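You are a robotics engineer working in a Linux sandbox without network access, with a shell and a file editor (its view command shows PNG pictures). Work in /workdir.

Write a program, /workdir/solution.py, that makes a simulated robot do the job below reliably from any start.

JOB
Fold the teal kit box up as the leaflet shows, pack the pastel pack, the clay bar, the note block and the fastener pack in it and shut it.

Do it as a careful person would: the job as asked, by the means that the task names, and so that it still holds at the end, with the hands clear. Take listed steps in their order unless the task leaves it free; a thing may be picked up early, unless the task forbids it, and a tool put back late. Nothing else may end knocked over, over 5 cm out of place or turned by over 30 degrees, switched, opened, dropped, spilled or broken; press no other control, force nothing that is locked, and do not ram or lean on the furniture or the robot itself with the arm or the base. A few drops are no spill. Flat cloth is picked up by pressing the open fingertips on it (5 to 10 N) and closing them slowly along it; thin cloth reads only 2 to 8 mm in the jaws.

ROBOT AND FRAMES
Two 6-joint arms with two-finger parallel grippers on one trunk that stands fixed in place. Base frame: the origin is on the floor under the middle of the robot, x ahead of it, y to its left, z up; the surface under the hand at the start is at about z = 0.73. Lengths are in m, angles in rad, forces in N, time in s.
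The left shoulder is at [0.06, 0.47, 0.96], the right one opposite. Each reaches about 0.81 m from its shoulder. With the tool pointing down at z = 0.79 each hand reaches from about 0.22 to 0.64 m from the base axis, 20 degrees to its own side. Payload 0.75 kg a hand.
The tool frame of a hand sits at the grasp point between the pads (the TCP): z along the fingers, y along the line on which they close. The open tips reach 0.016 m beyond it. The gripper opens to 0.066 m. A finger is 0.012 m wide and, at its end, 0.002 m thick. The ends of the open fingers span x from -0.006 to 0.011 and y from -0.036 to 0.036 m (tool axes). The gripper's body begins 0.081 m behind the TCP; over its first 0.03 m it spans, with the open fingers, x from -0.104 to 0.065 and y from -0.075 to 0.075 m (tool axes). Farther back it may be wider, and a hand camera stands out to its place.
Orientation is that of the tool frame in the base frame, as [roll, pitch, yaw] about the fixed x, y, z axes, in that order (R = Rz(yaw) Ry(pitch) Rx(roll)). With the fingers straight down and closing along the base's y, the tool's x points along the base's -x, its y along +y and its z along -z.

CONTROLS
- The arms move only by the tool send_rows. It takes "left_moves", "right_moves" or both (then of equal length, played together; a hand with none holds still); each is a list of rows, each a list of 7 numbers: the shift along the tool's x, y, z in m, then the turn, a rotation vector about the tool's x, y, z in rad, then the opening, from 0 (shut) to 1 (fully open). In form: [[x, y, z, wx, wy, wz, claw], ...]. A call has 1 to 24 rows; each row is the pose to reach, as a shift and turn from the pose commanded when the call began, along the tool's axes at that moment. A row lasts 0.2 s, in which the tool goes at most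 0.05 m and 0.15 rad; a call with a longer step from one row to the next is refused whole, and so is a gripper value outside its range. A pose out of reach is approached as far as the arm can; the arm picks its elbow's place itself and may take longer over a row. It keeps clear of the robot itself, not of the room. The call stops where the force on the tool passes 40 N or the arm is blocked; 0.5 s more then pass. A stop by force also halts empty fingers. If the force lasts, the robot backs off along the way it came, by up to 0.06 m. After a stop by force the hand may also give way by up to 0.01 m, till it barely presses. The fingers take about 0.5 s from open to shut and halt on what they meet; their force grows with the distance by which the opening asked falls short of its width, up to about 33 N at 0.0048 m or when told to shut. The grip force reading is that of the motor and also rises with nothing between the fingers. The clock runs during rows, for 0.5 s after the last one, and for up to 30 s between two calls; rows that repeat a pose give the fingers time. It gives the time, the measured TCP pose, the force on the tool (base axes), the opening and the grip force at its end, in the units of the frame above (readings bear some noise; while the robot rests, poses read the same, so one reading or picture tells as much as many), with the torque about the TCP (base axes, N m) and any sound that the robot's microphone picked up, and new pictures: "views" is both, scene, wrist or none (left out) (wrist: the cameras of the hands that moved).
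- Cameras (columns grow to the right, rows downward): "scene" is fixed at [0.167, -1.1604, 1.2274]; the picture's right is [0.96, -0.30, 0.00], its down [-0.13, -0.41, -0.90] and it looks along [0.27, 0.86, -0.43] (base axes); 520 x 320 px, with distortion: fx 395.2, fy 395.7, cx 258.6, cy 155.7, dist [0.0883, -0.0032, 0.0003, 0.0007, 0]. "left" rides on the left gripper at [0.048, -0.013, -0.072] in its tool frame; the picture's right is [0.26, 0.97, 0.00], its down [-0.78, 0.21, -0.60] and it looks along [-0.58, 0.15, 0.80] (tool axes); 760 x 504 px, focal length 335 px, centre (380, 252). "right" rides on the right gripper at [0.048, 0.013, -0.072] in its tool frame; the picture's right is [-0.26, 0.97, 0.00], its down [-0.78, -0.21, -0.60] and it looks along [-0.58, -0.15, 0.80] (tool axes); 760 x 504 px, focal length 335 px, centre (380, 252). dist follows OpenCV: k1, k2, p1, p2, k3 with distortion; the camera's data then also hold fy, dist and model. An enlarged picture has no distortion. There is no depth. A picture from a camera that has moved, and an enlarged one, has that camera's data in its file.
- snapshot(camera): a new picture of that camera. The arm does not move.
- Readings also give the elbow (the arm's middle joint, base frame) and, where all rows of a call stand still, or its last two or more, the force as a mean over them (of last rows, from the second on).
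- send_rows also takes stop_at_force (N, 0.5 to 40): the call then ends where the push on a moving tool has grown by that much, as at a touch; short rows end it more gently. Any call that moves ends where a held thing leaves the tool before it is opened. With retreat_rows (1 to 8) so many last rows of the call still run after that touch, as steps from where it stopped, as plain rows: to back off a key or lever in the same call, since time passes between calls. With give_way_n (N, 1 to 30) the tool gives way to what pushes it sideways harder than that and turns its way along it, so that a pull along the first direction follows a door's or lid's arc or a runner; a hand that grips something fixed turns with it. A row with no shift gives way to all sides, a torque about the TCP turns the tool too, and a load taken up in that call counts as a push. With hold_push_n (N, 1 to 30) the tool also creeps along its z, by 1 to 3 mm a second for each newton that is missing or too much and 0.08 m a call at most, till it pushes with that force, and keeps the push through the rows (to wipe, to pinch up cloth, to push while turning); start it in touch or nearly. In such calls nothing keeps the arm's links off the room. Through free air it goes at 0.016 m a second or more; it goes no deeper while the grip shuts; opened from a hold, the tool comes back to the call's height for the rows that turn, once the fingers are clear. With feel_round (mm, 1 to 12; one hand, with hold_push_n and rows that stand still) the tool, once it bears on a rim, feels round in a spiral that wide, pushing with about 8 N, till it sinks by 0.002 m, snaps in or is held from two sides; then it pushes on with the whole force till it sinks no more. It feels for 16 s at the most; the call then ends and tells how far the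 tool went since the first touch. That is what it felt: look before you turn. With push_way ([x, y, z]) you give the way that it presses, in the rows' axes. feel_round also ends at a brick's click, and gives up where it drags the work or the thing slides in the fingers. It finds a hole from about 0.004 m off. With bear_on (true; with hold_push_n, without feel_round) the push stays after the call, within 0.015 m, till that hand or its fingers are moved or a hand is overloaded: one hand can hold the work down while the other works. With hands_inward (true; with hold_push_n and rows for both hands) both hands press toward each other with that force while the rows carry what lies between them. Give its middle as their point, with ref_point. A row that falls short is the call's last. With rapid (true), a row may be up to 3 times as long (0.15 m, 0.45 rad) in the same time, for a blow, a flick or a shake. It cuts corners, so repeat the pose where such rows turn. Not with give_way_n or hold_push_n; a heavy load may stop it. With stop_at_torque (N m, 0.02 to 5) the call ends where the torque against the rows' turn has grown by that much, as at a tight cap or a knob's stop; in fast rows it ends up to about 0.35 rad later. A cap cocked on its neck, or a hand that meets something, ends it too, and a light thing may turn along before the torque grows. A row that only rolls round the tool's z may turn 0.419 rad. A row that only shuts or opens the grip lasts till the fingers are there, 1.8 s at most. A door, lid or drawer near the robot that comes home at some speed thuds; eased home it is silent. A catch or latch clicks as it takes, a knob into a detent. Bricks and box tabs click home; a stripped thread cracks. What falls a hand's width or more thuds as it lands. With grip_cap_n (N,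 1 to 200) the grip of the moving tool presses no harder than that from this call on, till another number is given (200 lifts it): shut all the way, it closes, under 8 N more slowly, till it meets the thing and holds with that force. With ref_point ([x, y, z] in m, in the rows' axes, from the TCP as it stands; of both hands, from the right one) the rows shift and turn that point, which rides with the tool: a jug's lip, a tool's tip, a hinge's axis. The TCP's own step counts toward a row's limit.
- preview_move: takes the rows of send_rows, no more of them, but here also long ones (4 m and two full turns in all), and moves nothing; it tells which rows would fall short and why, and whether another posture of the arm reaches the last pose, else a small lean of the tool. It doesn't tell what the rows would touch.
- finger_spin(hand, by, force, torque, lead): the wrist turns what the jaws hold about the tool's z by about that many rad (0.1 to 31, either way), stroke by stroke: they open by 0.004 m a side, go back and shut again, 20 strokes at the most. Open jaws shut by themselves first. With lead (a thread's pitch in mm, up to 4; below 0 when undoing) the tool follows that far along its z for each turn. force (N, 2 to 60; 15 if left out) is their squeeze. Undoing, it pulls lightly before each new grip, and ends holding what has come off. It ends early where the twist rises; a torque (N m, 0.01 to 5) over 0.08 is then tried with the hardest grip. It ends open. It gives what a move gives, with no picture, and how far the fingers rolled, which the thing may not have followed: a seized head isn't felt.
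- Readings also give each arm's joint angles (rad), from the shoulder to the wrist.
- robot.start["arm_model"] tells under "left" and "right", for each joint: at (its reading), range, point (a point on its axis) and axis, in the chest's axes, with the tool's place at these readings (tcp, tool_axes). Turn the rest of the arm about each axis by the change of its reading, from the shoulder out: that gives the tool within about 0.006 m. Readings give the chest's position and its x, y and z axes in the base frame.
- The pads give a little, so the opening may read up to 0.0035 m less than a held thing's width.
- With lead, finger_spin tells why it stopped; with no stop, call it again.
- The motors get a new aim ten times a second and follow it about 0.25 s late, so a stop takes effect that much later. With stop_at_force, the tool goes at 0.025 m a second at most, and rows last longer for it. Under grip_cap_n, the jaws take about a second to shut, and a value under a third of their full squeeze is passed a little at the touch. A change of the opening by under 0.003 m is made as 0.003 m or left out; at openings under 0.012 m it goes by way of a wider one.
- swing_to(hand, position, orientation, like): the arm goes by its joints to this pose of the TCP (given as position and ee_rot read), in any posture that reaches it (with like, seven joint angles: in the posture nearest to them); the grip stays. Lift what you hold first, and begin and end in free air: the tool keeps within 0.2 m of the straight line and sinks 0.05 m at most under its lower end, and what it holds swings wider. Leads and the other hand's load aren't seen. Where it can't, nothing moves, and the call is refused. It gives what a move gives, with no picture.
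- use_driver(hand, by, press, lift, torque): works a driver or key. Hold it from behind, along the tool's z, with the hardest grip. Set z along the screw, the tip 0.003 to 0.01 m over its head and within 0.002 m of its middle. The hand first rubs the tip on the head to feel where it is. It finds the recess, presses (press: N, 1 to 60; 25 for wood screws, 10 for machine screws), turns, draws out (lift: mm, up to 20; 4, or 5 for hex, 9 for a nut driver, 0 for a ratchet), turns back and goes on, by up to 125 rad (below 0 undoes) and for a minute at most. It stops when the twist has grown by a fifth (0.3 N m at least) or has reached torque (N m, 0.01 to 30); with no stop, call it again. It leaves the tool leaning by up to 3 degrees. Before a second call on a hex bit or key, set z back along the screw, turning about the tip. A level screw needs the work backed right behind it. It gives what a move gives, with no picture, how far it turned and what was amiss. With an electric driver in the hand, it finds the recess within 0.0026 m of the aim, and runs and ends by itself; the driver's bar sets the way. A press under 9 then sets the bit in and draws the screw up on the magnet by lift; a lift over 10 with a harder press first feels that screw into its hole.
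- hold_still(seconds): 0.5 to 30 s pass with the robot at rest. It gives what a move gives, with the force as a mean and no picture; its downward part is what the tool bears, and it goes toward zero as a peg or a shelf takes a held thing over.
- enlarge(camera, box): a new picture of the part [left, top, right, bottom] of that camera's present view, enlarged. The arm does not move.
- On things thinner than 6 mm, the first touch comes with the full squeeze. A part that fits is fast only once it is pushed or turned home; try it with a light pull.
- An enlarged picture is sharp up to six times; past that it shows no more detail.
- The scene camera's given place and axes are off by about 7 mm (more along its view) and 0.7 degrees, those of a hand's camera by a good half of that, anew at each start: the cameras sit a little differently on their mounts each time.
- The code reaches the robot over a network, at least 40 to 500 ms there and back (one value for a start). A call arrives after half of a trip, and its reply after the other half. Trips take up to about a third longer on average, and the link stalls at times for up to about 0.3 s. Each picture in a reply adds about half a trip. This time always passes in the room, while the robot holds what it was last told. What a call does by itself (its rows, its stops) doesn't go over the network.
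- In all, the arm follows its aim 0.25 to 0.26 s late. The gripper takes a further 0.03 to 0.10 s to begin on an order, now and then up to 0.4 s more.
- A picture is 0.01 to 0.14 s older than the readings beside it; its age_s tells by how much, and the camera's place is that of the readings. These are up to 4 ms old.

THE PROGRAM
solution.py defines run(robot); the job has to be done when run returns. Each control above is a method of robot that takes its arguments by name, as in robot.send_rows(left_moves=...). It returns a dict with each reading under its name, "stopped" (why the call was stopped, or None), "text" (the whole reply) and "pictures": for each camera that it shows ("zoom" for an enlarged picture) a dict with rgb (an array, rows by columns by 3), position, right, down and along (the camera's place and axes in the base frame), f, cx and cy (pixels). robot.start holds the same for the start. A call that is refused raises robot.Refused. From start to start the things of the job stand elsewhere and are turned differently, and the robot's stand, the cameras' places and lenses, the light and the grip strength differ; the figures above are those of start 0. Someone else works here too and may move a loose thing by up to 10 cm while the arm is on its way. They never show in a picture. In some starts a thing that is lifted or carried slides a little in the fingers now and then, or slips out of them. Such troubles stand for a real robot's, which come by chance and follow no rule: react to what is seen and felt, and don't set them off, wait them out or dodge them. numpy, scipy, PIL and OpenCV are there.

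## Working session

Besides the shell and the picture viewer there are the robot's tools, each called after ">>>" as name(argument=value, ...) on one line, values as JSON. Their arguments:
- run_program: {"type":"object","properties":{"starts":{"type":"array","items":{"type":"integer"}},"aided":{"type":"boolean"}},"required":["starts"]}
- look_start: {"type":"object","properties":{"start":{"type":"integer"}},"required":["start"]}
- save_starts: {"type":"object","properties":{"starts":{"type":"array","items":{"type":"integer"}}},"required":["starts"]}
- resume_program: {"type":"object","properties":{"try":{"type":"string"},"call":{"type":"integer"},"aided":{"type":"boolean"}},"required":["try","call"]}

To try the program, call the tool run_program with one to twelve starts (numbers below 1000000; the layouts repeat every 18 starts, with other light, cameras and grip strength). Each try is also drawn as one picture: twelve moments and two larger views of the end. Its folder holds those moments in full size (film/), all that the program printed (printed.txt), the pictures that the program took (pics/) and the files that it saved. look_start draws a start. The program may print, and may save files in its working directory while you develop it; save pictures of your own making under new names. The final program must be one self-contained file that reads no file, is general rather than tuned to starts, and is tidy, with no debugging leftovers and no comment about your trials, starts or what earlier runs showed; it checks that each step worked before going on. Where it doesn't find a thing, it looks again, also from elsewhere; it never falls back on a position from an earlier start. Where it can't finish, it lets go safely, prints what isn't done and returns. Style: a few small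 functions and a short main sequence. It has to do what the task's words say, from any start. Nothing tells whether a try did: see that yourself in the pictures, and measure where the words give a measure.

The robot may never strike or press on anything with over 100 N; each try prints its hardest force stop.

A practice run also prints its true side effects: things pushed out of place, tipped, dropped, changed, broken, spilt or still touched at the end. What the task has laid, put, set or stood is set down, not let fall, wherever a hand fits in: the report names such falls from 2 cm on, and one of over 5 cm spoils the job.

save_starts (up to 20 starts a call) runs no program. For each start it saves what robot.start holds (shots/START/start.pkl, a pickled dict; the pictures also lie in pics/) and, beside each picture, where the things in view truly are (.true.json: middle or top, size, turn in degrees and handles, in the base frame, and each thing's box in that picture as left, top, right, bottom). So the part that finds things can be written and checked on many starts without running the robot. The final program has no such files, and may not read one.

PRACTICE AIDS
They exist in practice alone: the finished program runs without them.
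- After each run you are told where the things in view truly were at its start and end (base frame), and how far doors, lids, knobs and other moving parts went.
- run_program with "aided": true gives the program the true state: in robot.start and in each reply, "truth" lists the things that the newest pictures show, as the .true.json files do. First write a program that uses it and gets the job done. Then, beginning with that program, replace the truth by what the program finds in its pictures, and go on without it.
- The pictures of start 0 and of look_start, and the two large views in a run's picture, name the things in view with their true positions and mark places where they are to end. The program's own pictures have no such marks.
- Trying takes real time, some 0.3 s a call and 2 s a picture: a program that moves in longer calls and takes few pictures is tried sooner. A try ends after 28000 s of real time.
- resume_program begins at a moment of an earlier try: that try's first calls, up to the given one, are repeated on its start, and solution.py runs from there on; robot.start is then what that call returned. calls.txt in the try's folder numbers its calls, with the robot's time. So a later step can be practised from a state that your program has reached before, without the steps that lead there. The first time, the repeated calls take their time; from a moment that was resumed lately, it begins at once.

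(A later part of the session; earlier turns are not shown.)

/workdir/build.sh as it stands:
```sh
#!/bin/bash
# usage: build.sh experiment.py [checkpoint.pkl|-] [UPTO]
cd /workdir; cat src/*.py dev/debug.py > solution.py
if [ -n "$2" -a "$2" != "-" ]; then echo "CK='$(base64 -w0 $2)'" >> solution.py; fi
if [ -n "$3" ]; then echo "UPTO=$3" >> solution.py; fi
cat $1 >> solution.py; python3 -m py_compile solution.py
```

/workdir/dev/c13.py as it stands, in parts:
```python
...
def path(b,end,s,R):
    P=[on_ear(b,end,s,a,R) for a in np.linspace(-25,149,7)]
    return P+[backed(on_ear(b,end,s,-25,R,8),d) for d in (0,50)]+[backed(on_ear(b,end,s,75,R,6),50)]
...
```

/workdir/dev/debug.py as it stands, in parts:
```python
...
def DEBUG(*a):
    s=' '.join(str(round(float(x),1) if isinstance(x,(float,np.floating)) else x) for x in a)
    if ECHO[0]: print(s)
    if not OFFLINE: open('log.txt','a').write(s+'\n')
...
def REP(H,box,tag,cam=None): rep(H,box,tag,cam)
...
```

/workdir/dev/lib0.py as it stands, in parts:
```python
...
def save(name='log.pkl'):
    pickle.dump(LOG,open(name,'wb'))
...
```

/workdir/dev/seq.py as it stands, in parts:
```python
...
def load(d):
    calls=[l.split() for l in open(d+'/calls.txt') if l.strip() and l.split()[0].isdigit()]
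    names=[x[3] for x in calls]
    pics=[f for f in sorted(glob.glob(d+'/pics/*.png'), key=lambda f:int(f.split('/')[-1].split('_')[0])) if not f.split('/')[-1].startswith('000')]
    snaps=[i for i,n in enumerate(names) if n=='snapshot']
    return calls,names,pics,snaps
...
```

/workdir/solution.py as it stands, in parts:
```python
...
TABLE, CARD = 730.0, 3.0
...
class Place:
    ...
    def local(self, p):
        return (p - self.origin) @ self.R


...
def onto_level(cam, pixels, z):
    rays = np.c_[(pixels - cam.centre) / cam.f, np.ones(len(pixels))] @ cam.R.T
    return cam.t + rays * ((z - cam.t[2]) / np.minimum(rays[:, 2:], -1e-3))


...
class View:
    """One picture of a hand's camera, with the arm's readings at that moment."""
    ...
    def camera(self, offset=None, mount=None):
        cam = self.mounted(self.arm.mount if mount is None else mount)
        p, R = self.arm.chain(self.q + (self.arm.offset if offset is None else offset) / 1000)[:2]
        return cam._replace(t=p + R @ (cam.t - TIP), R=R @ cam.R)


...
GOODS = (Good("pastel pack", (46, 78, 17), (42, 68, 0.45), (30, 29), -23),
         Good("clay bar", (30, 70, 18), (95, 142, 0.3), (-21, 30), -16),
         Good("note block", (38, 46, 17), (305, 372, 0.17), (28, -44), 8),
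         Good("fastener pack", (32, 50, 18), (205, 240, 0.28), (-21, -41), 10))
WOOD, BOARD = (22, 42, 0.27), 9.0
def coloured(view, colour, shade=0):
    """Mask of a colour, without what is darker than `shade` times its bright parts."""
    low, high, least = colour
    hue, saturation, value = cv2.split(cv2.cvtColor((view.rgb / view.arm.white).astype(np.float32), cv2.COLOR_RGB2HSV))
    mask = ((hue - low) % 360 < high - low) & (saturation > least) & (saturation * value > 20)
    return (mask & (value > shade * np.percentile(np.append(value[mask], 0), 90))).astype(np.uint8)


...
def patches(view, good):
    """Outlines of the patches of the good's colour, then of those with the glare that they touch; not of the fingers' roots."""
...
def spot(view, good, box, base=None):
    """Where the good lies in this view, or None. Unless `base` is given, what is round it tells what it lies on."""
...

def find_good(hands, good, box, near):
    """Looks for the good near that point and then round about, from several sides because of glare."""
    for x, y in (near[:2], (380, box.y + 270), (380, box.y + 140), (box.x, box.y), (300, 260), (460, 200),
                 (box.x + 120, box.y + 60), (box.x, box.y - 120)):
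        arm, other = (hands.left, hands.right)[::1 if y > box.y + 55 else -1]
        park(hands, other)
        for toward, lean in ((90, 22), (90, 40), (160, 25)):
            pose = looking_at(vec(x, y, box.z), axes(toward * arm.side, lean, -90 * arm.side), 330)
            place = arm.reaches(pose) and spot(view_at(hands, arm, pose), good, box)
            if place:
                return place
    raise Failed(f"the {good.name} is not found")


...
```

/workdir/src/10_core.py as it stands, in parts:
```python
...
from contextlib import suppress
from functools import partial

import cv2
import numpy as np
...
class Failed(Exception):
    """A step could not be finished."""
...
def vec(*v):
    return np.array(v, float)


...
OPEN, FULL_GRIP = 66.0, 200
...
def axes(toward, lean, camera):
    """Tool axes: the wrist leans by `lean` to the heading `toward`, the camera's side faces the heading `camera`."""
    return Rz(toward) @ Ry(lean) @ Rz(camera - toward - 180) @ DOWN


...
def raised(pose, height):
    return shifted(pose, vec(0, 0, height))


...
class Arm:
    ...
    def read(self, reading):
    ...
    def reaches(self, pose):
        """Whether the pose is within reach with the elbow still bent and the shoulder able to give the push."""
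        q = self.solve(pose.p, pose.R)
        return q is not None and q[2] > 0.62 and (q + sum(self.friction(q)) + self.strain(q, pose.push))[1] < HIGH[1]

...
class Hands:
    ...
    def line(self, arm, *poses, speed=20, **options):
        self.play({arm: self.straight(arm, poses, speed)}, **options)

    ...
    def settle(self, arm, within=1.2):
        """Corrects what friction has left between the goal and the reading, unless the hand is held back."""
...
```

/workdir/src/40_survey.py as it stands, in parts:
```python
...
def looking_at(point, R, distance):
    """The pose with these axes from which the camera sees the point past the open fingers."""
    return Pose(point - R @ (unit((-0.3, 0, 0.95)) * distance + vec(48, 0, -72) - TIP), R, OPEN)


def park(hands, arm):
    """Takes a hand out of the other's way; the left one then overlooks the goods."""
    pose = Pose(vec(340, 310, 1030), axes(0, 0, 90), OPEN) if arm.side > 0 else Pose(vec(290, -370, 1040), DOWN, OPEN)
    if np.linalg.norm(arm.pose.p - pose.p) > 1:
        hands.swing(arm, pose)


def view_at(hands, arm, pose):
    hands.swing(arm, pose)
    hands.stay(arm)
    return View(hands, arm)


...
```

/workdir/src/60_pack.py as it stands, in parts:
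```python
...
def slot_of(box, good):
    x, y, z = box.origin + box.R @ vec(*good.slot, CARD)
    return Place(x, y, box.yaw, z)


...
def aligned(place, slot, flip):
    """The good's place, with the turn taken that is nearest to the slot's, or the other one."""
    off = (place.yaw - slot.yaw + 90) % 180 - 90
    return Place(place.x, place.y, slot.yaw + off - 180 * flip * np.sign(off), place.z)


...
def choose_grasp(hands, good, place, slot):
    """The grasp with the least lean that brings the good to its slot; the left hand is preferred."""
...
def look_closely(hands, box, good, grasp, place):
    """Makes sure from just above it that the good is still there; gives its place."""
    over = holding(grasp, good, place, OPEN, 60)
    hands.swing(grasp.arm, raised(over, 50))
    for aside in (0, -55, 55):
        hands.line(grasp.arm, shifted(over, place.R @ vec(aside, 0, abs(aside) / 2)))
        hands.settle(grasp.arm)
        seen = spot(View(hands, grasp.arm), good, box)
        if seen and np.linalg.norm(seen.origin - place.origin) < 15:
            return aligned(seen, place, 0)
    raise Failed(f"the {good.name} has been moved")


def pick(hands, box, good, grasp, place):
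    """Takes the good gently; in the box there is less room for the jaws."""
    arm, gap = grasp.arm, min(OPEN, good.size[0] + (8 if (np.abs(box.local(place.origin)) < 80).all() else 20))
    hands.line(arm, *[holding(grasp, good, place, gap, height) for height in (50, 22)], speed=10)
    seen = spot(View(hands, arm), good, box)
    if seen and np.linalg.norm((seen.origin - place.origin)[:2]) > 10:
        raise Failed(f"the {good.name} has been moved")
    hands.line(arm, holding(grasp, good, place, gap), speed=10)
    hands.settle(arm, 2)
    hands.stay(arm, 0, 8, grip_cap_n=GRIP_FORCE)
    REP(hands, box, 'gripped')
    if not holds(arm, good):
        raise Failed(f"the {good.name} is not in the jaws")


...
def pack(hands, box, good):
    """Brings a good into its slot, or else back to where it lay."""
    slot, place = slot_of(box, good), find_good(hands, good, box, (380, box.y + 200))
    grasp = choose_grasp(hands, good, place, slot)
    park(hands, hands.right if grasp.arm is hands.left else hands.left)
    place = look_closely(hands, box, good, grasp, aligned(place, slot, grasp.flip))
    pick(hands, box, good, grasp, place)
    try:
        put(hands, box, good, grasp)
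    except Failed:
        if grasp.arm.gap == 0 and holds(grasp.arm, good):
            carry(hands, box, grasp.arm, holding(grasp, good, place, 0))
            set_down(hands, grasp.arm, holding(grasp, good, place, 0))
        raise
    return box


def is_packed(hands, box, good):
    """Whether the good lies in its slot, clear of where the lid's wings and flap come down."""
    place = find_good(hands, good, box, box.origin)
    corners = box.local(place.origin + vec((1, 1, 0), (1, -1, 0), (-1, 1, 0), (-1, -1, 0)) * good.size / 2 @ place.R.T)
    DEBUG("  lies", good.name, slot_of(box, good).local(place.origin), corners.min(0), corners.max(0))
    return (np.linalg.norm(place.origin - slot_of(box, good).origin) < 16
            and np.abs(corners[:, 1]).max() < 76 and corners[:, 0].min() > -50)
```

View /workdir/m1.png

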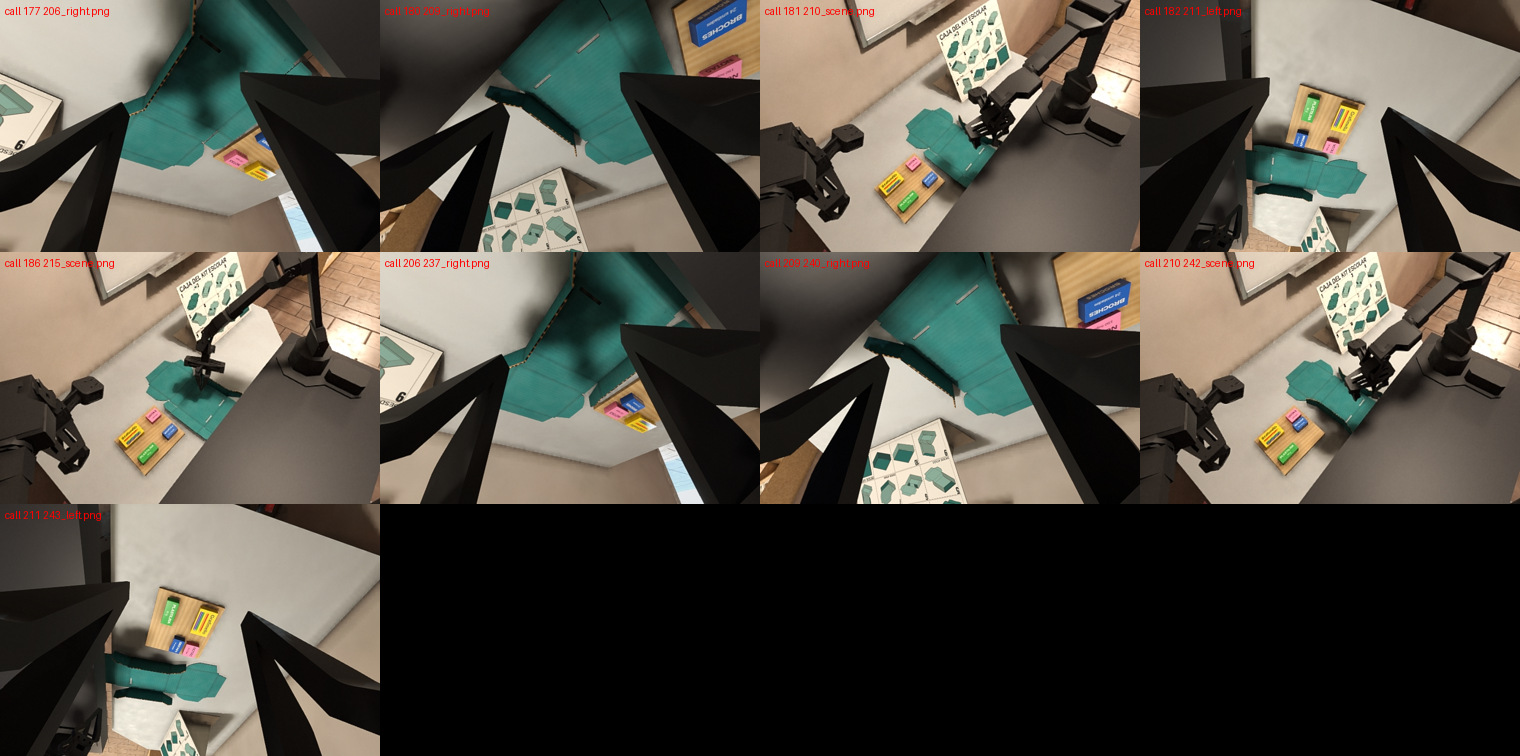

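```bash
cd /workdir && cat src/50_moves.py; cat dev/debug.py; ls dev
```

```text
# ---------------------------------------------------------------- handling card

def by_finger(box, point, toward, lean, gap, push=(0, 0, 0), tilt=0):
    """The pose in which the finger on the side `toward` has its tip at the point; the jaws open along that heading."""
    R = Rx(tilt) @ axes(toward, lean, toward + 90 * np.sign(sin(-135 - toward)))
    y = R[:, 1] * np.sign(R[:, 1] @ heading(toward))
    return box.pose(vec(*point) - y * gap / 2, R, gap, push)


def on_panel(box, name, point, fingers, camera, gap):
    """The pose that straddles a panel; the point and the directions of fingers and camera are those on the flat blank."""
    R, t = box.frames()[name]
    z = unit((*fingers, 0))
    y = unit(np.cross(z, (*camera, 0)))
    return Pose(t + R @ vec(*point, 0), R @ np.array([np.cross(y, z), y, z]).T, gap)


def tipped(box, pose, u, angle):
    """The pose after the box has been tipped backward (forward if negative) about its crease at u."""
    R, crease = box.R @ Ry(angle) @ box.R.T, box.origin + box.R @ vec(u, 0, CARD / 2)
    return pose._replace(p=crease + R @ (pose.p - crease), R=R @ pose.R)


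def chord(box, name, point, crease, toward):
    """Length and slope of the line from a crease on the table to a point of the blank."""
    d = box.point(name, *point) - vec(*crease, CARD / 2)
    return np.hypot(d @ heading(toward), d[2]), np.degrees(np.arctan2(d[2], d @ heading(toward)))


def touch(hands, arm, pose):
    """Comes down on the card and bears on it with the pose's push."""
    hands.swing(arm, raised(pose, 110))
    hands.line(arm, raised(pose, 55))
    check_unmoved(hands)
    hands.line(arm, raised(pose, 8))
    hands.line(arm, pose, speed=3)


def hold_down(hands, arm, box, hold, change=(0, 0, 0, 12, 0, 0)):
    """Pins the card to the table with the shut fingers. `hold` is u, v, their axes and the force; reach may change it."""
    touch(hands, arm, arm.first_reached([box.pose((u, v, CARD + 1), axes(*lean), 1.5, (0, 0, -force))
                                         for u, v, *lean, force in np.linspace(hold, np.add(hold, change), 13)]))


def let_go(hands, arm):
    pose = arm.pose
    hands.line(arm, raised(pose, 6), speed=3)
    hands.line(arm, raised(backed(pose, 50), 70))


def pinch(hands, arm, pose, *then, force=FULL_GRIP):
    """Comes down over the card with the jaws as open as in the pose, goes on through `then`, and shuts them on it."""
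    hands.swing(arm, backed(pose, 85))
    hands.line(arm, backed(pose, 40))
    hands.settle(arm)
    check_unmoved(hands)
    hands.line(arm, pose, *then, speed=10)
    hands.stay(arm, 0, 3 if force == FULL_GRIP else 7, grip_cap_n=force)
    if not 0.8 < arm.width < 14:
        raise Failed("the card is not in the jaws")


def hold_front(hands, arm, box):
    """Holds the box by its locked front wall, leaning aside to leave the room over it to the other hand."""
    pinch(hands, arm, box.pose((-63, 40 * arm.side, 31), axes(90 * arm.side, 42 if arm.side > 0 else 20, -90), 26), force=14)
    hands.line(arm, arm.pose._replace(push=vec(0, 0, -8)))


def release(hands, arm, gap):
    hands.play({arm: [(arm.goal, gap, np.zeros(3))] * 2}, grip_cap_n=FULL_GRIP)
    hands.line(arm, backed(arm.pose, 80))


def take_a_set(hands):
    """Waits while a crease that is held bent loses some of its spring."""
    hands.robot.hold_still(seconds=12)


def withdraw(hands):
    """Lets go of whatever the hands hold and takes them clear, whatever they were doing."""
    for arm in (hands.right, hands.left):
        if arm.pose.p[2] < TABLE + 200:
            with suppress(Failed, hands.robot.Refused):
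                hands.play({arm: [(arm.goal, min(OPEN, arm.width + 12), np.zeros(3))] * 3}, grip_cap_n=FULL_GRIP)
            with suppress(Failed, hands.robot.Refused):
                hands.line(arm, backed(arm.pose, 60), raised(backed(arm.pose, 60), 60), speed=10)


class Arc:
    """The arc on which a panel turns up from the table: where its crease is, which way it lies, how far it reaches."""

    def __init__(self, box, crease, toward, reach, moment, tilt=0):
        self.box, self.crease, self.toward, self.reach = box, vec(*crease, CARD / 2), toward, reach
        self.lift, self.tilt = moment / reach, tilt

    def along(self, angle):
        return heading(self.toward) * cos(angle) + (0, 0, sin(angle))

    def pose(self, angle, depth, lean, gap, push=(0, 0, 0), clear=0):
        """The outer finger against the panel's edge, with its tip `depth` beyond it, or `clear` farther out."""
        edge = self.crease + self.reach * self.along(angle) - CARD / 2 * self.along(angle + 90)
        tip = edge - depth * self.along(max(angle, 85 - lean)) + clear * heading(self.toward)
        return by_finger(self.box, tip, self.toward, lean, gap, push, self.tilt)

    def turn_up(self, hands, arm, rest, angle, leans, gap):
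        """Presses a fingertip on the edge and lifts it by friction until the tip is under it and turns it on."""
        first = min(15, self.reach * sin(rest))

        def pose(a, clear=0):
            depth = np.interp(a, (rest + 25, rest + 55), (first, 15 if first > 2 else first))
            press = (3 + 2.3 * self.lift) * np.interp(a, (25, 75), (1 - first / 30, 0 if first > 2 else 1))
            lift = self.lift * np.interp(a, (rest, rest + 14, 60, 90), (0, 1, 1, 1.4))
            push = lift * self.along(a + 90) - press * self.along(a)
            lean = np.interp(a, (rest + 20, angle), leans)
            return arm.first_reached([self.pose(a, depth, lean + more, gap, push * (not clear), clear) for more in range(20)])

        start, down = pose(rest, 5 + first / 4), vec(0, 0, -7 if rest == 0 else -3 * (first < 15))
        hands.swing(arm, arm.first_reached([backed(start, distance) for distance in (70, 55, 40)]))
        hands.line(arm, backed(start, 7))
        hands.settle(arm)
        hands.line(arm, start._replace(push=down), speed=2)
        hands.line(arm, pose(rest)._replace(push=pose(rest).push + down), speed=1.5)
        angles = np.linspace(rest + np.degrees(8 / self.reach), angle, int((angle - rest) / 11) + 1)
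        hands.line(arm, *map(pose, angles), speed=16)
        REP(hands, self.box, 'turned', 'scene')
        return pose


# ---------------------------------------------------------------- moving the box

# Where the box is worked on: its x, the y that it need not pass, its turn, and the room that it needs to its left.
Station = namedtuple("Station", "x y yaw room")


def free_y(box, room, obstacles):
    """The greatest y at which the box has that much room to its left; a back ear that stands out may brush things."""
    rim = box.folded({("back ear", 1): 0}).place(RIM[:, 0].astype(int), np.c_[RIM[:, 1:3], np.zeros(len(RIM))])
    d = obstacles[:, None] - rim[(rim[:, 2] < box.z + 40) & (rim[:, 1] > box.y + 50)]
    return box.y + d[..., 1][np.abs(d[..., 0]) < 8].min(initial=np.inf) - room


def lies_flat(box):
    return box.fold(("side", -1)) < 70


def slide(hands, box, goal):
    """Slides the box to the goal: under the fingertips while it lies flat, then by its right side, at last by its front."""
    way = [goal.moved(*((goal.x, box.y) if goal.y > box.y else (box.x, goal.y)), goal.yaw), goal]
    if lies_flat(box):
        def press(b, drag=np.zeros(3)):
            return b.pose((50, -10, CARD), axes(0, 0, -90), OPEN)._replace(push=drag + (0, 0, -8))

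        touch(hands, hands.right, press(box))
        for before, after in zip([box] + way, way):
            step = after.origin - before.origin
            drag = 4.5 * step / max(np.linalg.norm(step), 4)
            hands.line(hands.right, press(before, drag), press(after, drag), speed=10)
        hands.stay(hands.right)
        let_go(hands, hands.right)
    else:
        def grip(b, gap=0):
            if box.fold("back") > 8:
                return b.pose((-63, -10, 26), axes(0, 0, -90), gap)
            return on_panel(b, ("side", -1), (0, -104), (0, 1), (-1, 0), gap)

        pinch(hands, hands.right, grip(box, 26))
        hands.line(hands.right, *map(grip, way), speed=12)
        release(hands, hands.right, 22)


def bring(hands, box, station):
    """Moves the box to the station unless it is there or its lid is over. The flat blank is placed roughly, unturned."""
    if box.fold("back") + box.fold("lid") > 110:
        return box
    for more in (0, 0, 4, 8, 12):
        yaw, slack = (box.yaw, 22) if lies_flat(box) else (station.yaw, 9)
        y = min(station.y, free_y(box.moved(station.x + 4, box.y, yaw), station.room, clutter(hands, box)))
        DEBUG("  bring", box.x, box.y, box.yaw, "to", station.x, y)
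        if -5 < box.x - station.x < 5 + slack and -slack - 2 * more < box.y - y < 5 + more and abs(box.yaw - yaw) < 5 + more / 2:
            return box
        goal = box.moved(station.x + 4, y - 1, yaw)
        slide(hands, box, goal)
        box = observe(hands, goal, {})
    raise Failed("the box does not go where there is room to work on it")


# ---- development only
import pickle, base64, time, re, zlib
np.set_printoptions(precision=1,suppress=True,linewidth=200)
ECHO=[False]; TRUTH=[None]; OFFLINE=False
def DEBUG(*a):
    s=' '.join(str(round(float(x),1) if isinstance(x,(float,np.floating)) else x) for x in a)
    if ECHO[0]: print(s)
    if not OFFLINE: open('log.txt','a').write(s+'\n')
class Spy:
    def __init__(s,robot,n=0):
        s._r=robot; s.start=robot.start; s.Refused=robot.Refused; s.n=n; s.truth={}; s.last=robot.start; s._note(robot.start); TRUTH[0]=s
    def _note(s,r):
        for t in r.get('truth') or []: s.truth[t['name'].replace('teal kit box ','')]=dict(t,n=s.n)
        for l in r['text'].split('\n'):
            if not re.match(r'(clock|left_|right_|chest|left joints|right joints|stops so far|every row|taken)',l) and l.strip() and 'times; it has' not in l: DEBUG('   !',s.n,re.sub('approached as far as the arm can|the arm would ','',l)[:130])
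    def __getattr__(s,k):
        def f(**kw):
            r=getattr(s._r,k)(**kw); s.n+=1; s._note(r)
            if 'clock' in r: s.last=r
            return r
        return f
def short(n): return ''.join(w[0] for w in n.split()).upper() if n not in('lid','lid flap','front wall','back wall','wall top','inner wall') else n.split()[-1] if n in('lid flap','wall top') else n.split()[0]
SEEN={}; LOUD=[True]
def rep(H,box,tag,cam=None):
    S=H.robot
    if cam and LOUD[0]: S.snapshot(camera=cam)
    t=S.truth.get('teal kit box'); o=f"[{S.n}] {tag}: "
    o+=' '.join(f"{short(k)}={v['now']:.0f}"+('?' if v['n']<S.n-4 else '') for k,v in sorted(S.truth.items()) if 'now' in v and abs(v["now"]-SEEN.get(k,0))>1.5)
    SEEN.update({k:v["now"] for k,v in S.truth.items() if "now" in v and abs(v["now"]-SEEN.get(k,0))>1.5})
    if t: o+=' box(%.0f %.0f %.0f y%.0f t%.0f)'%(*(np.array(t['centre'])*1000-box.origin),t['yaw']+90-box.yaw,t['tilt'])
    for a in (H.left,H.right):
        p=a.tip(a.q)[0]; e=box.R.T@(p-a.tip(a.goal)[0]); p=box.local(p)
        if p[2]<140: o+=' |%s %.0f %.0f %.0f e %.0f %.0f %.0f F %.0f %.0f %.0f w%.1f g%.0f'%(a.name[0],*p,*e,*(box.R.T@a.force),a.width,getattr(a,'grip',0))
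    DEBUG(o)
def REP(H,box,tag,cam=None): rep(H,box,tag,cam)
def checkpoint(name,H,**st):
    r=H.robot
    open(f'ck_{name}.pkl','wb').write(zlib.compress(pickle.dumps((r.n,H.left.__dict__,H.right.__dict__,H.bare_table,{k:(v.__dict__ if isinstance(v,Box) else v) for k,v in st.items()}))))
    DEBUG('checkpoint',name,'at call',r.n)
def restore(robot):
    n,l,r,bare,st=pickle.loads(zlib.decompress(base64.b64decode(CK))); H=Hands(Spy(robot,n)); H.left.__dict__.update(l); H.right.__dict__.update(r); H.bare_table=bare
    b=Box(0,0,0); b.__dict__.update(st['box']); st['box']=b
    return H,st
def zoom(H,box,p=(0,0,20),half=110):
    if not hasattr(H,'_sc'): H._sc=H.robot.snapshot(camera='scene')['pictures']['scene']
    c=H._sc
    q=((box.origin+box.R@vec(*p))/1000-c['position'])@np.array([c['right'],c['down'],c['along']]).T
    x,y=q[:2]/q[2]*c['f']+(c['cx'],c['cy']); w=half/1000/q[2]*c['f']
    H.robot.enlarge(camera='scene',box=[int(max(0,x-w*1.6)),int(max(0,y-w)),int(min(520,x+w*1.6)),int(min(320,y+w))])
FITS=[0,0]
def overlay(v,box):
    im=np.ascontiguousarray(v.rgb.astype(np.uint8)); cam=v.camera()
    for c in box.solids():
        if ((c-cam.t)@cam.R[:,2]).min()>5: cv2.polylines(im,[np.round((project(cam,(c[len(c)//2:]+c[:len(c)//2])/2)-.5)*8).astype(np.int32)],True,(255,60,60),1,cv2.LINE_AA,shift=3)
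    return im
def pname(k): return k if isinstance(k,str) else short(('left ' if k[1]>0 else 'right ')+k[0].replace('wing','lid wing'))
def DEBUG_FIT(views,box,loose,found,r):
    FITS[0]+=1; n=FITS[0]
    DEBUG(f'  fit{n}: {found.x:.1f} {found.y:.1f} {found.yaw:.1f}',' '.join(f'{pname(k)}={a:.0f}' for k,a in found.folds.items() if k in loose or abs(a-box.fold(k))>2),f'n={(np.abs(r)<1).sum()}/{len(r)}')
    if OFFLINE: return
    cv2.imwrite(f'fit{n:02d}.jpg',np.hstack([overlay(v,found) for v in views])[...,::-1])
    pickle.dump(([(cv2.imencode('.jpg',v.rgb.round().astype(np.uint8),[1,97,cv2.IMWRITE_JPEG_SAMPLING_FACTOR,cv2.IMWRITE_JPEG_SAMPLING_FACTOR_444])[1],tuple(v.camera())) for v in views],box.__dict__,loose),open(f'fit{n:02d}.pkl','wb')); pickle.dump((TRUTH[0].truth,TRUTH[0].n),open(f'fit{n:02d}.truth','wb'))
def DEBUG_MOVED(n):
    if n>1: DEBUG('  appeared',n)
def DEBUG_SPOT(view,good,hull,x,y,yaw,z,excess):
    FITS[1]+=1; DEBUG(f'  spot{FITS[1]}',view.arm.name,good.name,x,y,yaw,z,excess)
    if not OFFLINE: cv2.imwrite(f'spot{FITS[1]:02d}.jpg',cv2.polylines(view.rgb.astype(np.uint8),[hull],True,(255,0,0))[...,::-1])
def DEBUG_LOG(H,r): pass
def restore_at(robot):
    H,st=restore(robot)
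    for a in (H.left,H.right): a.read(robot.start); a.gap=a.width; a.adopt_reading()
    H.bare_table=None; H.realign(); return H,st
def DEBUG_READ(a,r): a.force,a.grip=vec(*r[a.name+"_ft_force"]),r[a.name+"_gripper_force"]
an1.py
an10.py
an11.py
an12.py
an13.py
an14.py
an2.py
an3.py
an4.py
an5.py
an6.py
an7.py
an8.py
an9.py
c1.py
c10.py
c11.py
c12.py
c13.py
c14.py
c15.py
c16.py
c17.py
c18.py
c19.py
c2.py
c3.py
c4.py
c5.py
c6.py
c7.py
c8.py
c9.py
calstat.py
clear.py
col.py
crop.py
debug.py
dry.py
e1.py
e10.py
e11.py
e12.py
e13.py
e14.py
e15.py
e16.py
e17.py
e18.py
e19.py
e2.py
e20.py
e21.py
e22.py
e23.py
e24.py
e25.py
e26.py
e27.py
e28.py
e29.py
e3.py
e30.py
e31.py
e32.py
e4.py
e40.py
e41.py
e5.py
e50.py
e51.py
e52.py
e53.py
e53a.py
e6.py
e7.py
e8.py
e9.py
easel.py
ed.py
fits.pkl
full.py
goods.py
h.py
kin.py
lib.py
lib0.py
model.py
mont.py
refit.py
refit_all.py
refit_cmp.py
seq.py
series.py
sweep.py
sweep2.py
top.py
top2.py
vis.py
```

```bash
cd /workdir && cat src/30_vision.py | sed -n 1,75p; sed -n 60,116p src/45_track.py; grep -n "class Place" -A28 src/20_box.py; cat dev/full.py
```

```text
# ---------------------------------------------------------------- pictures

Camera = namedtuple("Camera", "t R f centre")
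MOUNTS = {s: (vec(48.3, -12.8 * s, -72.4), Rotation.from_matrix(
    [[0.256 * s, -0.7756, -0.577], [0.9667, 0.2055 * s, 0.1526 * s], [0, -0.5969, 0.8023]]).as_matrix()) for s in (1, -1)}
# The corners of the robot's deck, which hides whatever lies beneath it.
DECK = np.array([(x, y, z) for x in (-100, 185) for y in (-600, 600) for z in (778, 842)], float)


def project(cam, points):
    q = (points - cam.t) @ cam.R
    return q[..., :2] / np.maximum(q[..., 2:], 1e-3) * cam.f + cam.centre


def onto_level(cam, pixels, z):
    rays = np.c_[(pixels - cam.centre) / cam.f, np.ones(len(pixels))] @ cam.R.T
    return cam.t + rays * ((z - cam.t[2]) / np.minimum(rays[:, 2:], -1e-3))


def sample(image, pixels, how=cv2.INTER_LINEAR):
    q = (pixels - 0.5).astype(np.float32).reshape(len(pixels), -1, 2)
    return cv2.remap(image, q[..., 0], q[..., 1], how)


def draw(cam, shape, solids):
    """The mask that these convex solids cover."""
    mask = np.zeros(shape[:2], np.uint8)
    for corners in solids:
        depth = (corners - cam.t) @ cam.R[:, 2] - 10
        near, far = depth < 0, depth >= 0
        if far.any():
            f = (depth[far, None] / (depth[far, None] - depth[None, near]))[..., None]
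            cut = corners[far, None] * (1 - f) + corners[None, near] * f
            pixels = project(cam, np.vstack([corners[far], cut.reshape(-1, 3)]))
            cv2.fillConvexPoly(mask, cv2.convexHull(np.round((pixels - 0.5) * 8).astype(np.int32)), 1, shift=3)
    return mask


def tealness(rgb):
    cold = (rgb[..., 1] + rgb[..., 2]) / 2
    return (cold - rgb[..., 0]) / (cold + rgb[..., 0] + 8)


class View:
    """One picture of a hand's camera, with the arm's readings at that moment."""

    def __init__(self, hands, arm):
        picture = hands.robot.snapshot(camera=arm.name)["pictures"][arm.name]
        self.arm, self.q, self.width = arm, arm.q, arm.width
        self.rgb = cv2.GaussianBlur(picture["rgb"].astype(np.float32), (0, 0), 0.8)
        self.f, self.centre = picture["f"], vec(picture["cx"], picture["cy"])

    def mounted(self, mount):
        """The camera in the frame of the TCP."""
        t, R = MOUNTS[self.arm.side]
        return Camera(t + mount[:3], rotv(mount[3:] / 1000) @ R, self.f, self.centre)

    def camera(self, offset=None, mount=None):
        cam = self.mounted(self.arm.mount if mount is None else mount)
        p, R = self.arm.chain(self.q + (self.arm.offset if offset is None else offset) / 1000)[:2]
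        return cam._replace(t=p + R @ (cam.t - TIP), R=R @ cam.R)


def nudged(cam, x):
    return cam._replace(t=cam.t + x[:3], R=rotv(x[3:6] / 1000) @ cam.R)


def steepest(level, allowed, reach):
    """For profiles sampled every half pixel from -reach-5 to reach+5: where the best allowed rise is, or nan."""
    i = np.arange(10, level.shape[1] - 10)
    at = i / 2 - reach - 5
    before, rise, after = (level[:, i + d + 1] - level[:, i + d - 1] for d in (-1, 0, 1))
    score = np.where(allowed(i) & (rise >= before) & (rise >= after), rise / (level[:, i + 6] + 1), 0)
        def residual(y):
            b, c = unpack(y)
            return np.concatenate([match(cam, b) for match, cam in zip(matches, c)])

        x, _, r = gauss_newton(residual, x, sigma, mean, reach / 4, 2)
    return unpack(x)[0], r


def fit(views, box, loose):
    """The best fit from the guesses that the box is as expected, is folded otherwise or has moved; and whether it is good."""
    guesses = (box, search(views, box, loose, (0, 4, 2)), search(views, box, loose))
    maps = card_maps(views, 0.5)
    found, r = max((fit_edges(views, guess, loose) for guess in guesses),
                   key=lambda result: overlap(maps, result[0]) / 3 + np.sum(np.abs(result[1]) < 1))
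    DEBUG_FIT(views, box, loose, found, r)
    return found, np.sum(np.abs(r) < 1) > max(60, 0.6 * len(r))


def view_from(hands, arm, point, toward, slant=35, distance=300):
    """A view of the point from this heading, `slant` off the vertical."""
    camera = point + Rz(toward) @ Ry(slant) @ vec(0, 0, distance)
    camera[2] = max(camera[2], TABLE + 245)
    poses = [Pose(camera - R @ (MOUNTS[arm.side][0] - TIP), R, OPEN)
             for R in (axes(toward, slant - less, toward) for less in (26, 34, 42, 50))]
    return view_at(hands, arm, arm.first_reached(poses))


def scene_masks(hands):
    """Where the fixed camera sees card, and where the bright, bare table."""
    rgb = cv2.GaussianBlur(hands.robot.snapshot(camera="scene")["pictures"]["scene"]["rgb"].astype(np.float32), (0, 0), 1)
    bright = rgb.min(2) > 0.75 * np.percentile(rgb.min(2), 90)
    return card_and_ground(rgb)[0], cv2.erode(bright.astype(np.uint8), np.ones((5, 5))) > 0


def observe(hands, box, loose):
    """Looks at the box with the right hand, again from elsewhere if need be, and gives it as it stands now."""
    hands.realign()
    park(hands, hands.left)
    for headings in ((-130, 155), (170, -115), (140, -150)):
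        centre = vec(60, 0, 60) if box.fold("back") + box.fold("lid") > 25 else vec(60 * ("back" in loose), 0, 0)
        found, good = fit([view_from(hands, hands.right, box.origin + box.R @ centre, h) for h in headings], box, loose)
        if good and np.linalg.norm(found.origin - box.origin) < 40:
            hands.bare_table = scene_masks(hands)[1]
            return found
        if good or np.linalg.norm(found.origin - box.origin) < 120:
            box = box.moved(found.x, found.y, found.yaw)
    raise Failed("the box is not seen well enough")


def check_unmoved(hands):
    """Before the first touch after a look: has card appeared where the scene camera saw none?"""
    bare, hands.bare_table = hands.bare_table, None
    if bare is not None:
        appeared = np.sum(scene_masks(hands)[0] & bare)
        DEBUG_MOVED(appeared)
        if appeared > 15:
            raise Failed("the box has been moved")
52:class Place:
53-    """Where a thing stands: the middle of its underside, and how it is turned."""
54-
55-    def __init__(self, x, y, yaw, z):
56-        self.x, self.y, self.yaw, self.z = x, y, yaw, z
57-        self.origin, self.R = vec(x, y, z), Rz(yaw)
58-
59-    def pose(self, p, R, gap, push=(0, 0, 0)):
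60-        """A pose of the fingertips, from the thing's frame into the base frame."""
61-        return Pose(self.origin + self.R @ np.asarray(p, float), self.R @ R, gap, self.R @ np.asarray(push, float))
62-
63-    def local(self, p):
64-        return (p - self.origin) @ self.R
65-
66-
67-class Box(Place):
68-    """Where the box's floor lies and how far each crease is folded."""
69-
70-    def __init__(self, x, y, yaw, z=TABLE, folds=None):
71-        super().__init__(x, y, yaw, z)
72-        self.folds = dict(folds or {})
73-
74-    def fold(self, name):
75-        return self.folds.get(name, 0)
76-
77-    def folded(self, folds):
78-        return Box(self.x, self.y, self.yaw, self.z, {**self.folds, **folds})
79-
80-    def moved(self, x, y, yaw):
def run(robot):
    t0=time.time(); k=0
    if 'CK' in globals(): hands,st=restore(robot); box,k=st['box'],st['k']; ECHO[0]=True
    else: hands=Hands(Spy(robot))
    try:
        if 'CK' not in globals(): box=begin(hands); rep(hands,box,'begin'); checkpoint('0',hands,box=box,k=0)
        while k<globals().get('UPTO',len(STEPS)):
            DEBUG('==',k,STEPS[k].words); box=carry_out(hands,box,STEPS[k]); k+=1; checkpoint(str(k),hands,box=box,k=k)
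        zoom(hands,box,(0,0,30),110)
    except (Failed,robot.Refused) as error:
        withdraw(hands); DEBUG('STOPPED',k,error); print('STOPPED',k,STEPS[k].words,str(error)[:100])
    print('steps',k,'failed tries',open('log.txt').read().count('FAILED'),'real s',round(time.time()-t0))
```

```bash
cd /workdir && ls runs | sed 's/_.*//' | uniq -c | tail -12 | tr '\n' ' '; python3 - <<'E'
import sys,glob; sys.path.insert(0,'dev')
from seq import *
import numpy as np, cv2
ds=sorted(glob.glob('runs/08[1-6]_*'))
tiles=[]
for d in ds:
    try: calls,names,pics,snaps=load(d)
    except Exception as e: continue
    # first left picture in which the board is seen from close after the box is up: left picture following a left picture late in the run
    L=[(i,p) for i,p in zip(snaps,pics) if p.endswith('left.png') and i>520]
    pick=None
    for (i,p),(j,q) in zip(L,L[1:]):
        if j-i<=6 and snaps.index(j)==snaps.index(i)+1: pick=(j,q); break
    if not pick: continue
    im=Image.open(pick[1]).convert('RGB').crop((250,0,560,290)).resize((186,174)); ImageDraw.Draw(im).text((3,160),d[5:]+f' {pick[0]+1}',fill=(255,0,0)); tiles.append(im)
M=Image.new('RGB',(10*186,((len(tiles)+9)//10)*174))
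for k,im in enumerate(tiles): M.paste(im,((k%10)*186,(k//10)*174))
M.save('m2.png'); print(len(tiles))
E
```

```text
      1 075       9 076      11 077       1 078       1 079       1 080      12 081      12 082      12 083       1 084      12 085       6 086 53
```

View /workdir/m2.png

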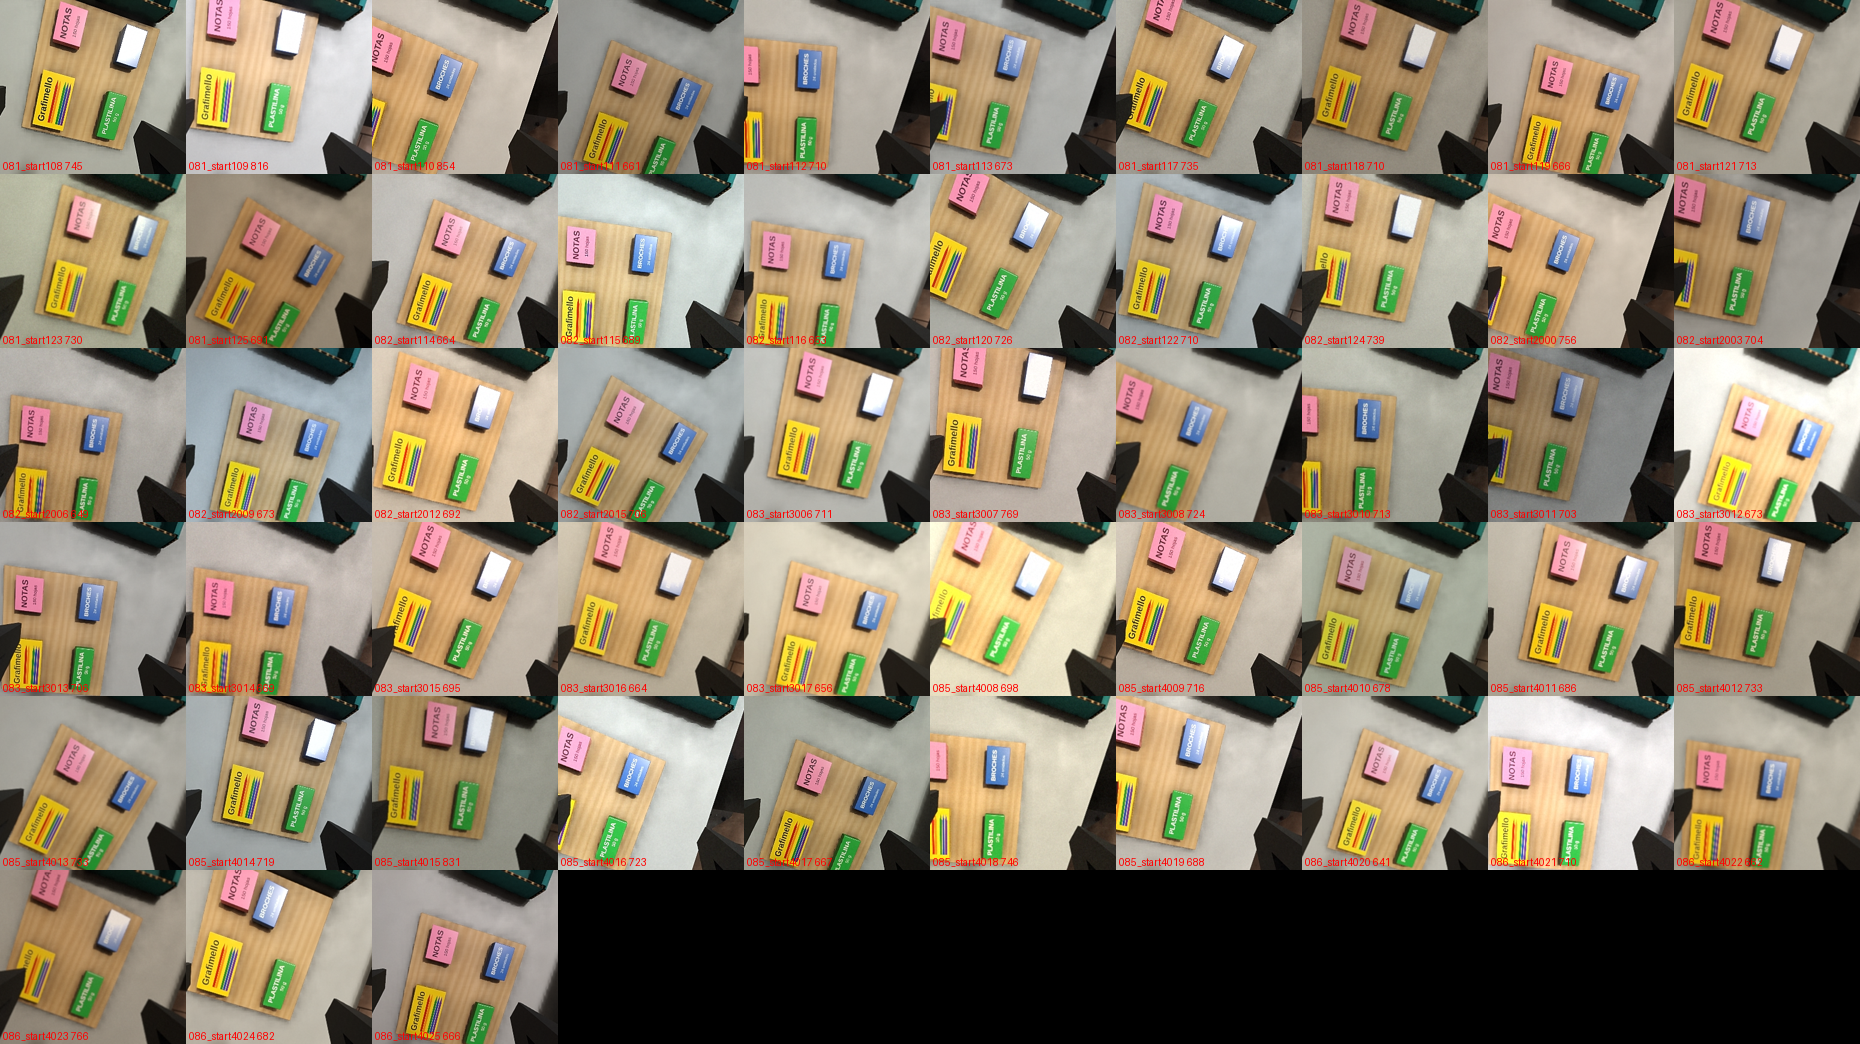

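```bash
cd /workdir && cp -r src old/src_085 && python3 - <<'E'
import re
p='src/47_goods.py'; s=open(p).read()
a=s.index('def find_good')
s=s[:a]+'''def on_side(good):
    return good._replace(size=good.size[::-1], grip=0)


def search_views(hands, box, near):
    """Views of that point and then of the places round about, each from several sides because of glare."""
    for x, y in (near[:2], (380, box.y + 270), (380, box.y + 140), (box.x, box.y), (300, 260), (460, 200),
                 (box.x + 120, box.y + 60), (box.x, box.y - 120)):
        arm, other = (hands.left, hands.right)[::1 if y > box.y + 55 else -1]
        park(hands, other)
        for toward, lean in ((90, 22), (90, 40), (160, 25)):
            pose = looking_at(vec(x, y, box.z), axes(toward * arm.side, lean, -90 * arm.side), 330)
            if arm.reaches(pose):
                yield view_at(hands, arm, pose)


def find_good(hands, good, box, near):
    """The good as it lies, flat or else on its side, and its place."""
    for shape, views in zip((good, on_side(good)), tee(search_views(hands, box, near))):
        for view in views:
            place = spot(view, shape, box)
            if place:
                return shape, place
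    raise Failed(f"the {good.name} is not found")


def room_beside(view, good, place):
    """How near the other goods come to the good's sides where the fingers go down."""
    others = sum((inside for other in GOODS if other.name != good.name for _, inside in patches(view, other)),
                 np.zeros(view.rgb.shape[:2]))
    x, y, _ = place.local(onto_level(view.camera(), np.argwhere(others)[:, ::-1] + 0.5, place.z + good.size[2])).T
    return np.abs(x[np.abs(y - good.grip) < 16]).min(initial=np.inf) - good.size[0] / 2
'''
open(p,'w').write(s)
p='src/10_core.py'; s=open(p).read()
s=s.replace("from functools import partial\n","from functools import partial\nfrom itertools import tee\n"); open(p,'w').write(s)
p='src/60_pack.py'; s=open(p).read()
s=s.replace('''is still there; gives its place."""''','''is still there; gives its place and that view."""''')
s=s.replace('''        seen = spot(View(hands, grasp.arm), good, box)
        if seen and np.linalg.norm(seen.origin - place.origin) < 15:
            return aligned(seen, place, 0)
''','''        view = View(hands, grasp.arm)
        seen = spot(view, good, box)
        if seen and np.linalg.norm(seen.origin - place.origin) < 15:
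            return aligned(seen, place, 0), view
''')
s=s.replace('''def pick(hands, box, good, grasp, place):
    """Takes the good gently; in the box there is less room for the jaws."""
    arm, gap = grasp.arm, min(OPEN, good.size[0] + (8 if (np.abs(box.local(place.origin)) < 80).all() else 20))
''','''def lay_flat(hands, box, good, grasp, place, view):
    """Pushes over a good that stands on its side: toward the board's middle if it stands there, else toward its slot."""
    wood = onto_level(view.camera(), np.argwhere(coloured(view, WOOD))[:, ::-1] + 0.5, place.z)
    toward = np.median(wood, 0) if place.z > box.z + CARD and len(wood) else slot_of(box, good).origin
    start, end = (place.pose((x * np.sign(place.local(toward)[0]), 0, good.size[2] - 8), grasp.R, 1.5) for x in (-23, 10))
    hands.line(grasp.arm, raised(start, 40), raised(start, 20), speed=10)
    hands.settle(grasp.arm)
    hands.line(grasp.arm, start, end, speed=3)
    REP(hands, box, 'toppled', 'scene')
    hands.line(grasp.arm, raised(end, 80))


def pick(hands, box, good, grasp, place, room):
    """Takes the good gently; in the box, and with little room beside it, the jaws open less."""
    most = 8 if (np.abs(box.local(place.origin)) < 80).all() else 20
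    arm, gap = grasp.arm, min(OPEN, good.size[0] + np.clip(room - 8, 7, most))
    DEBUG("  room", room, "gap", gap)
''')
s=s.replace('''    """Brings a good into its slot, or else back to where it lay."""
    slot, place = slot_of(box, good), find_good(hands, good, box, (380, box.y + 200))
    grasp = choose_grasp(hands, good, place, slot)
    park(hands, hands.right if grasp.arm is hands.left else hands.left)
    place = look_closely(hands, box, good, grasp, aligned(place, slot, grasp.flip))
    pick(hands, box, good, grasp, place)
''','''    """Brings a good into its slot, or else back to where it lay. One that stands on its side is only laid flat."""
    slot, (shape, place) = slot_of(box, good), find_good(hands, good, box, (380, box.y + 200))
    grasp = choose_grasp(hands, shape, place, slot)
    park(hands, hands.right if grasp.arm is hands.left else hands.left)
    place, view = look_closely(hands, box, shape, grasp, aligned(place, slot, grasp.flip))
    if shape is not good:
        lay_flat(hands, box, shape, grasp, place, view)
        return box
    pick(hands, box, good, grasp, place, room_beside(view, good, place))
''')
s=s.replace('''    """Whether the good lies in its slot, clear''','''    """Whether the good lies flat in its slot, clear''')
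s=s.replace('''    place = find_good(hands, good, box, box.origin)
''','''    shape, place = find_good(hands, good, box, box.origin)
''')
s=s.replace('''    return (np.linalg.norm(place.origin - slot_of''','''    return (shape is good and np.linalg.norm(place.origin - slot_of''')
open(p,'w').write(s)
E
diff <(cat old/src_085/*.py) <(cat src/*.py) | grep -c '^[<>]'; cat src/40_survey.py | sed -n 1,30p; sed -n 1,12p src/70_main.py; grep -n "def shut" -A32 src/55_fold.py | head -5
./build.sh dev/full.py - 17; python3 - <<'E'
import re
src=open('/workdir/solution.py').read()
g={}; exec(src,g)
print([ (i,s.words) for i,s in enumerate(g['STEPS'])][13:])
E
```

```text
75


# ---------------------------------------------------------------- finding the blank

def looking_at(point, R, distance):
    """The pose with these axes from which the camera sees the point past the open fingers."""
    return Pose(point - R @ (unit((-0.3, 0, 0.95)) * distance + vec(48, 0, -72) - TIP), R, OPEN)


def park(hands, arm):
    """Takes a hand out of the other's way; the left one then overlooks the goods."""
    pose = Pose(vec(340, 310, 1030), axes(0, 0, 90), OPEN) if arm.side > 0 else Pose(vec(290, -370, 1040), DOWN, OPEN)
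    if np.linalg.norm(arm.pose.p - pose.p) > 1:
        hands.swing(arm, pose)


def view_at(hands, arm, pose):
    hands.swing(arm, pose)
    hands.stay(arm)
    return View(hands, arm)


def find_blank(hands):
    """Where the flat blank roughly lies."""
    guesses = [Box(x, y, yaw) for x in range(230, 500, 50) for y in range(-320, 30, 50) for yaw in (-30, 0, 30)]
    for x, y in ((390, -150), (390, -40), (360, -270), (480, -150)):
        view = view_at(hands, hands.right, looking_at(vec(x, y, TABLE), DOWN, 410))
        maps = card_maps([view])
        box = search([view], max(guesses, key=partial(overlap, maps)), {})
        if overlap(maps, box) > 0.5 * overlap([(cam, card * 0 + 1) for cam, card in maps], box) > 200:


# ---------------------------------------------------------------- the job

# What is to be done, where and how; the creases that it may turn (name: range); and how to tell that it is done.
Step = namedtuple("Step", "words station action loose is_done")
SIDES = {1: Station(310, -125, 0, 17), -1: Station(310, -125, 0, 6)}
EARS, FRONT, BACK = Station(375, -102, 0, 7), Station(375, -104, 4.5, 6), Station(329, -100, 0, 9)
HANDED = {1: "left", -1: "right"}
LID = {"back": (0, 90), "lid": (-12, 96)}


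342:def shut(hands, box):
343-    """Shuts the lid and presses it level; a lid that is nearly shut is only pressed, and a little lower."""
344-    if box.fold("back") + box.fold("lid") < 168:
345-        lower_lid(hands, box)
346-        tuck_flap(hands, box)
[(13, 'fold the flap'), (14, 'press the front wall home'), (15, 'pack the pastel pack'), (16, 'pack the clay bar'), (17, 'pack the note block'), (18, 'pack the fastener pack'), (19, 'shut the lid')]
```

```bash
cd /workdir && (echo "LOUD[0]=False"; cat dev/full.py) > dev/fullq.py && ./build.sh dev/fullq.py
```

```text
(no output)
```

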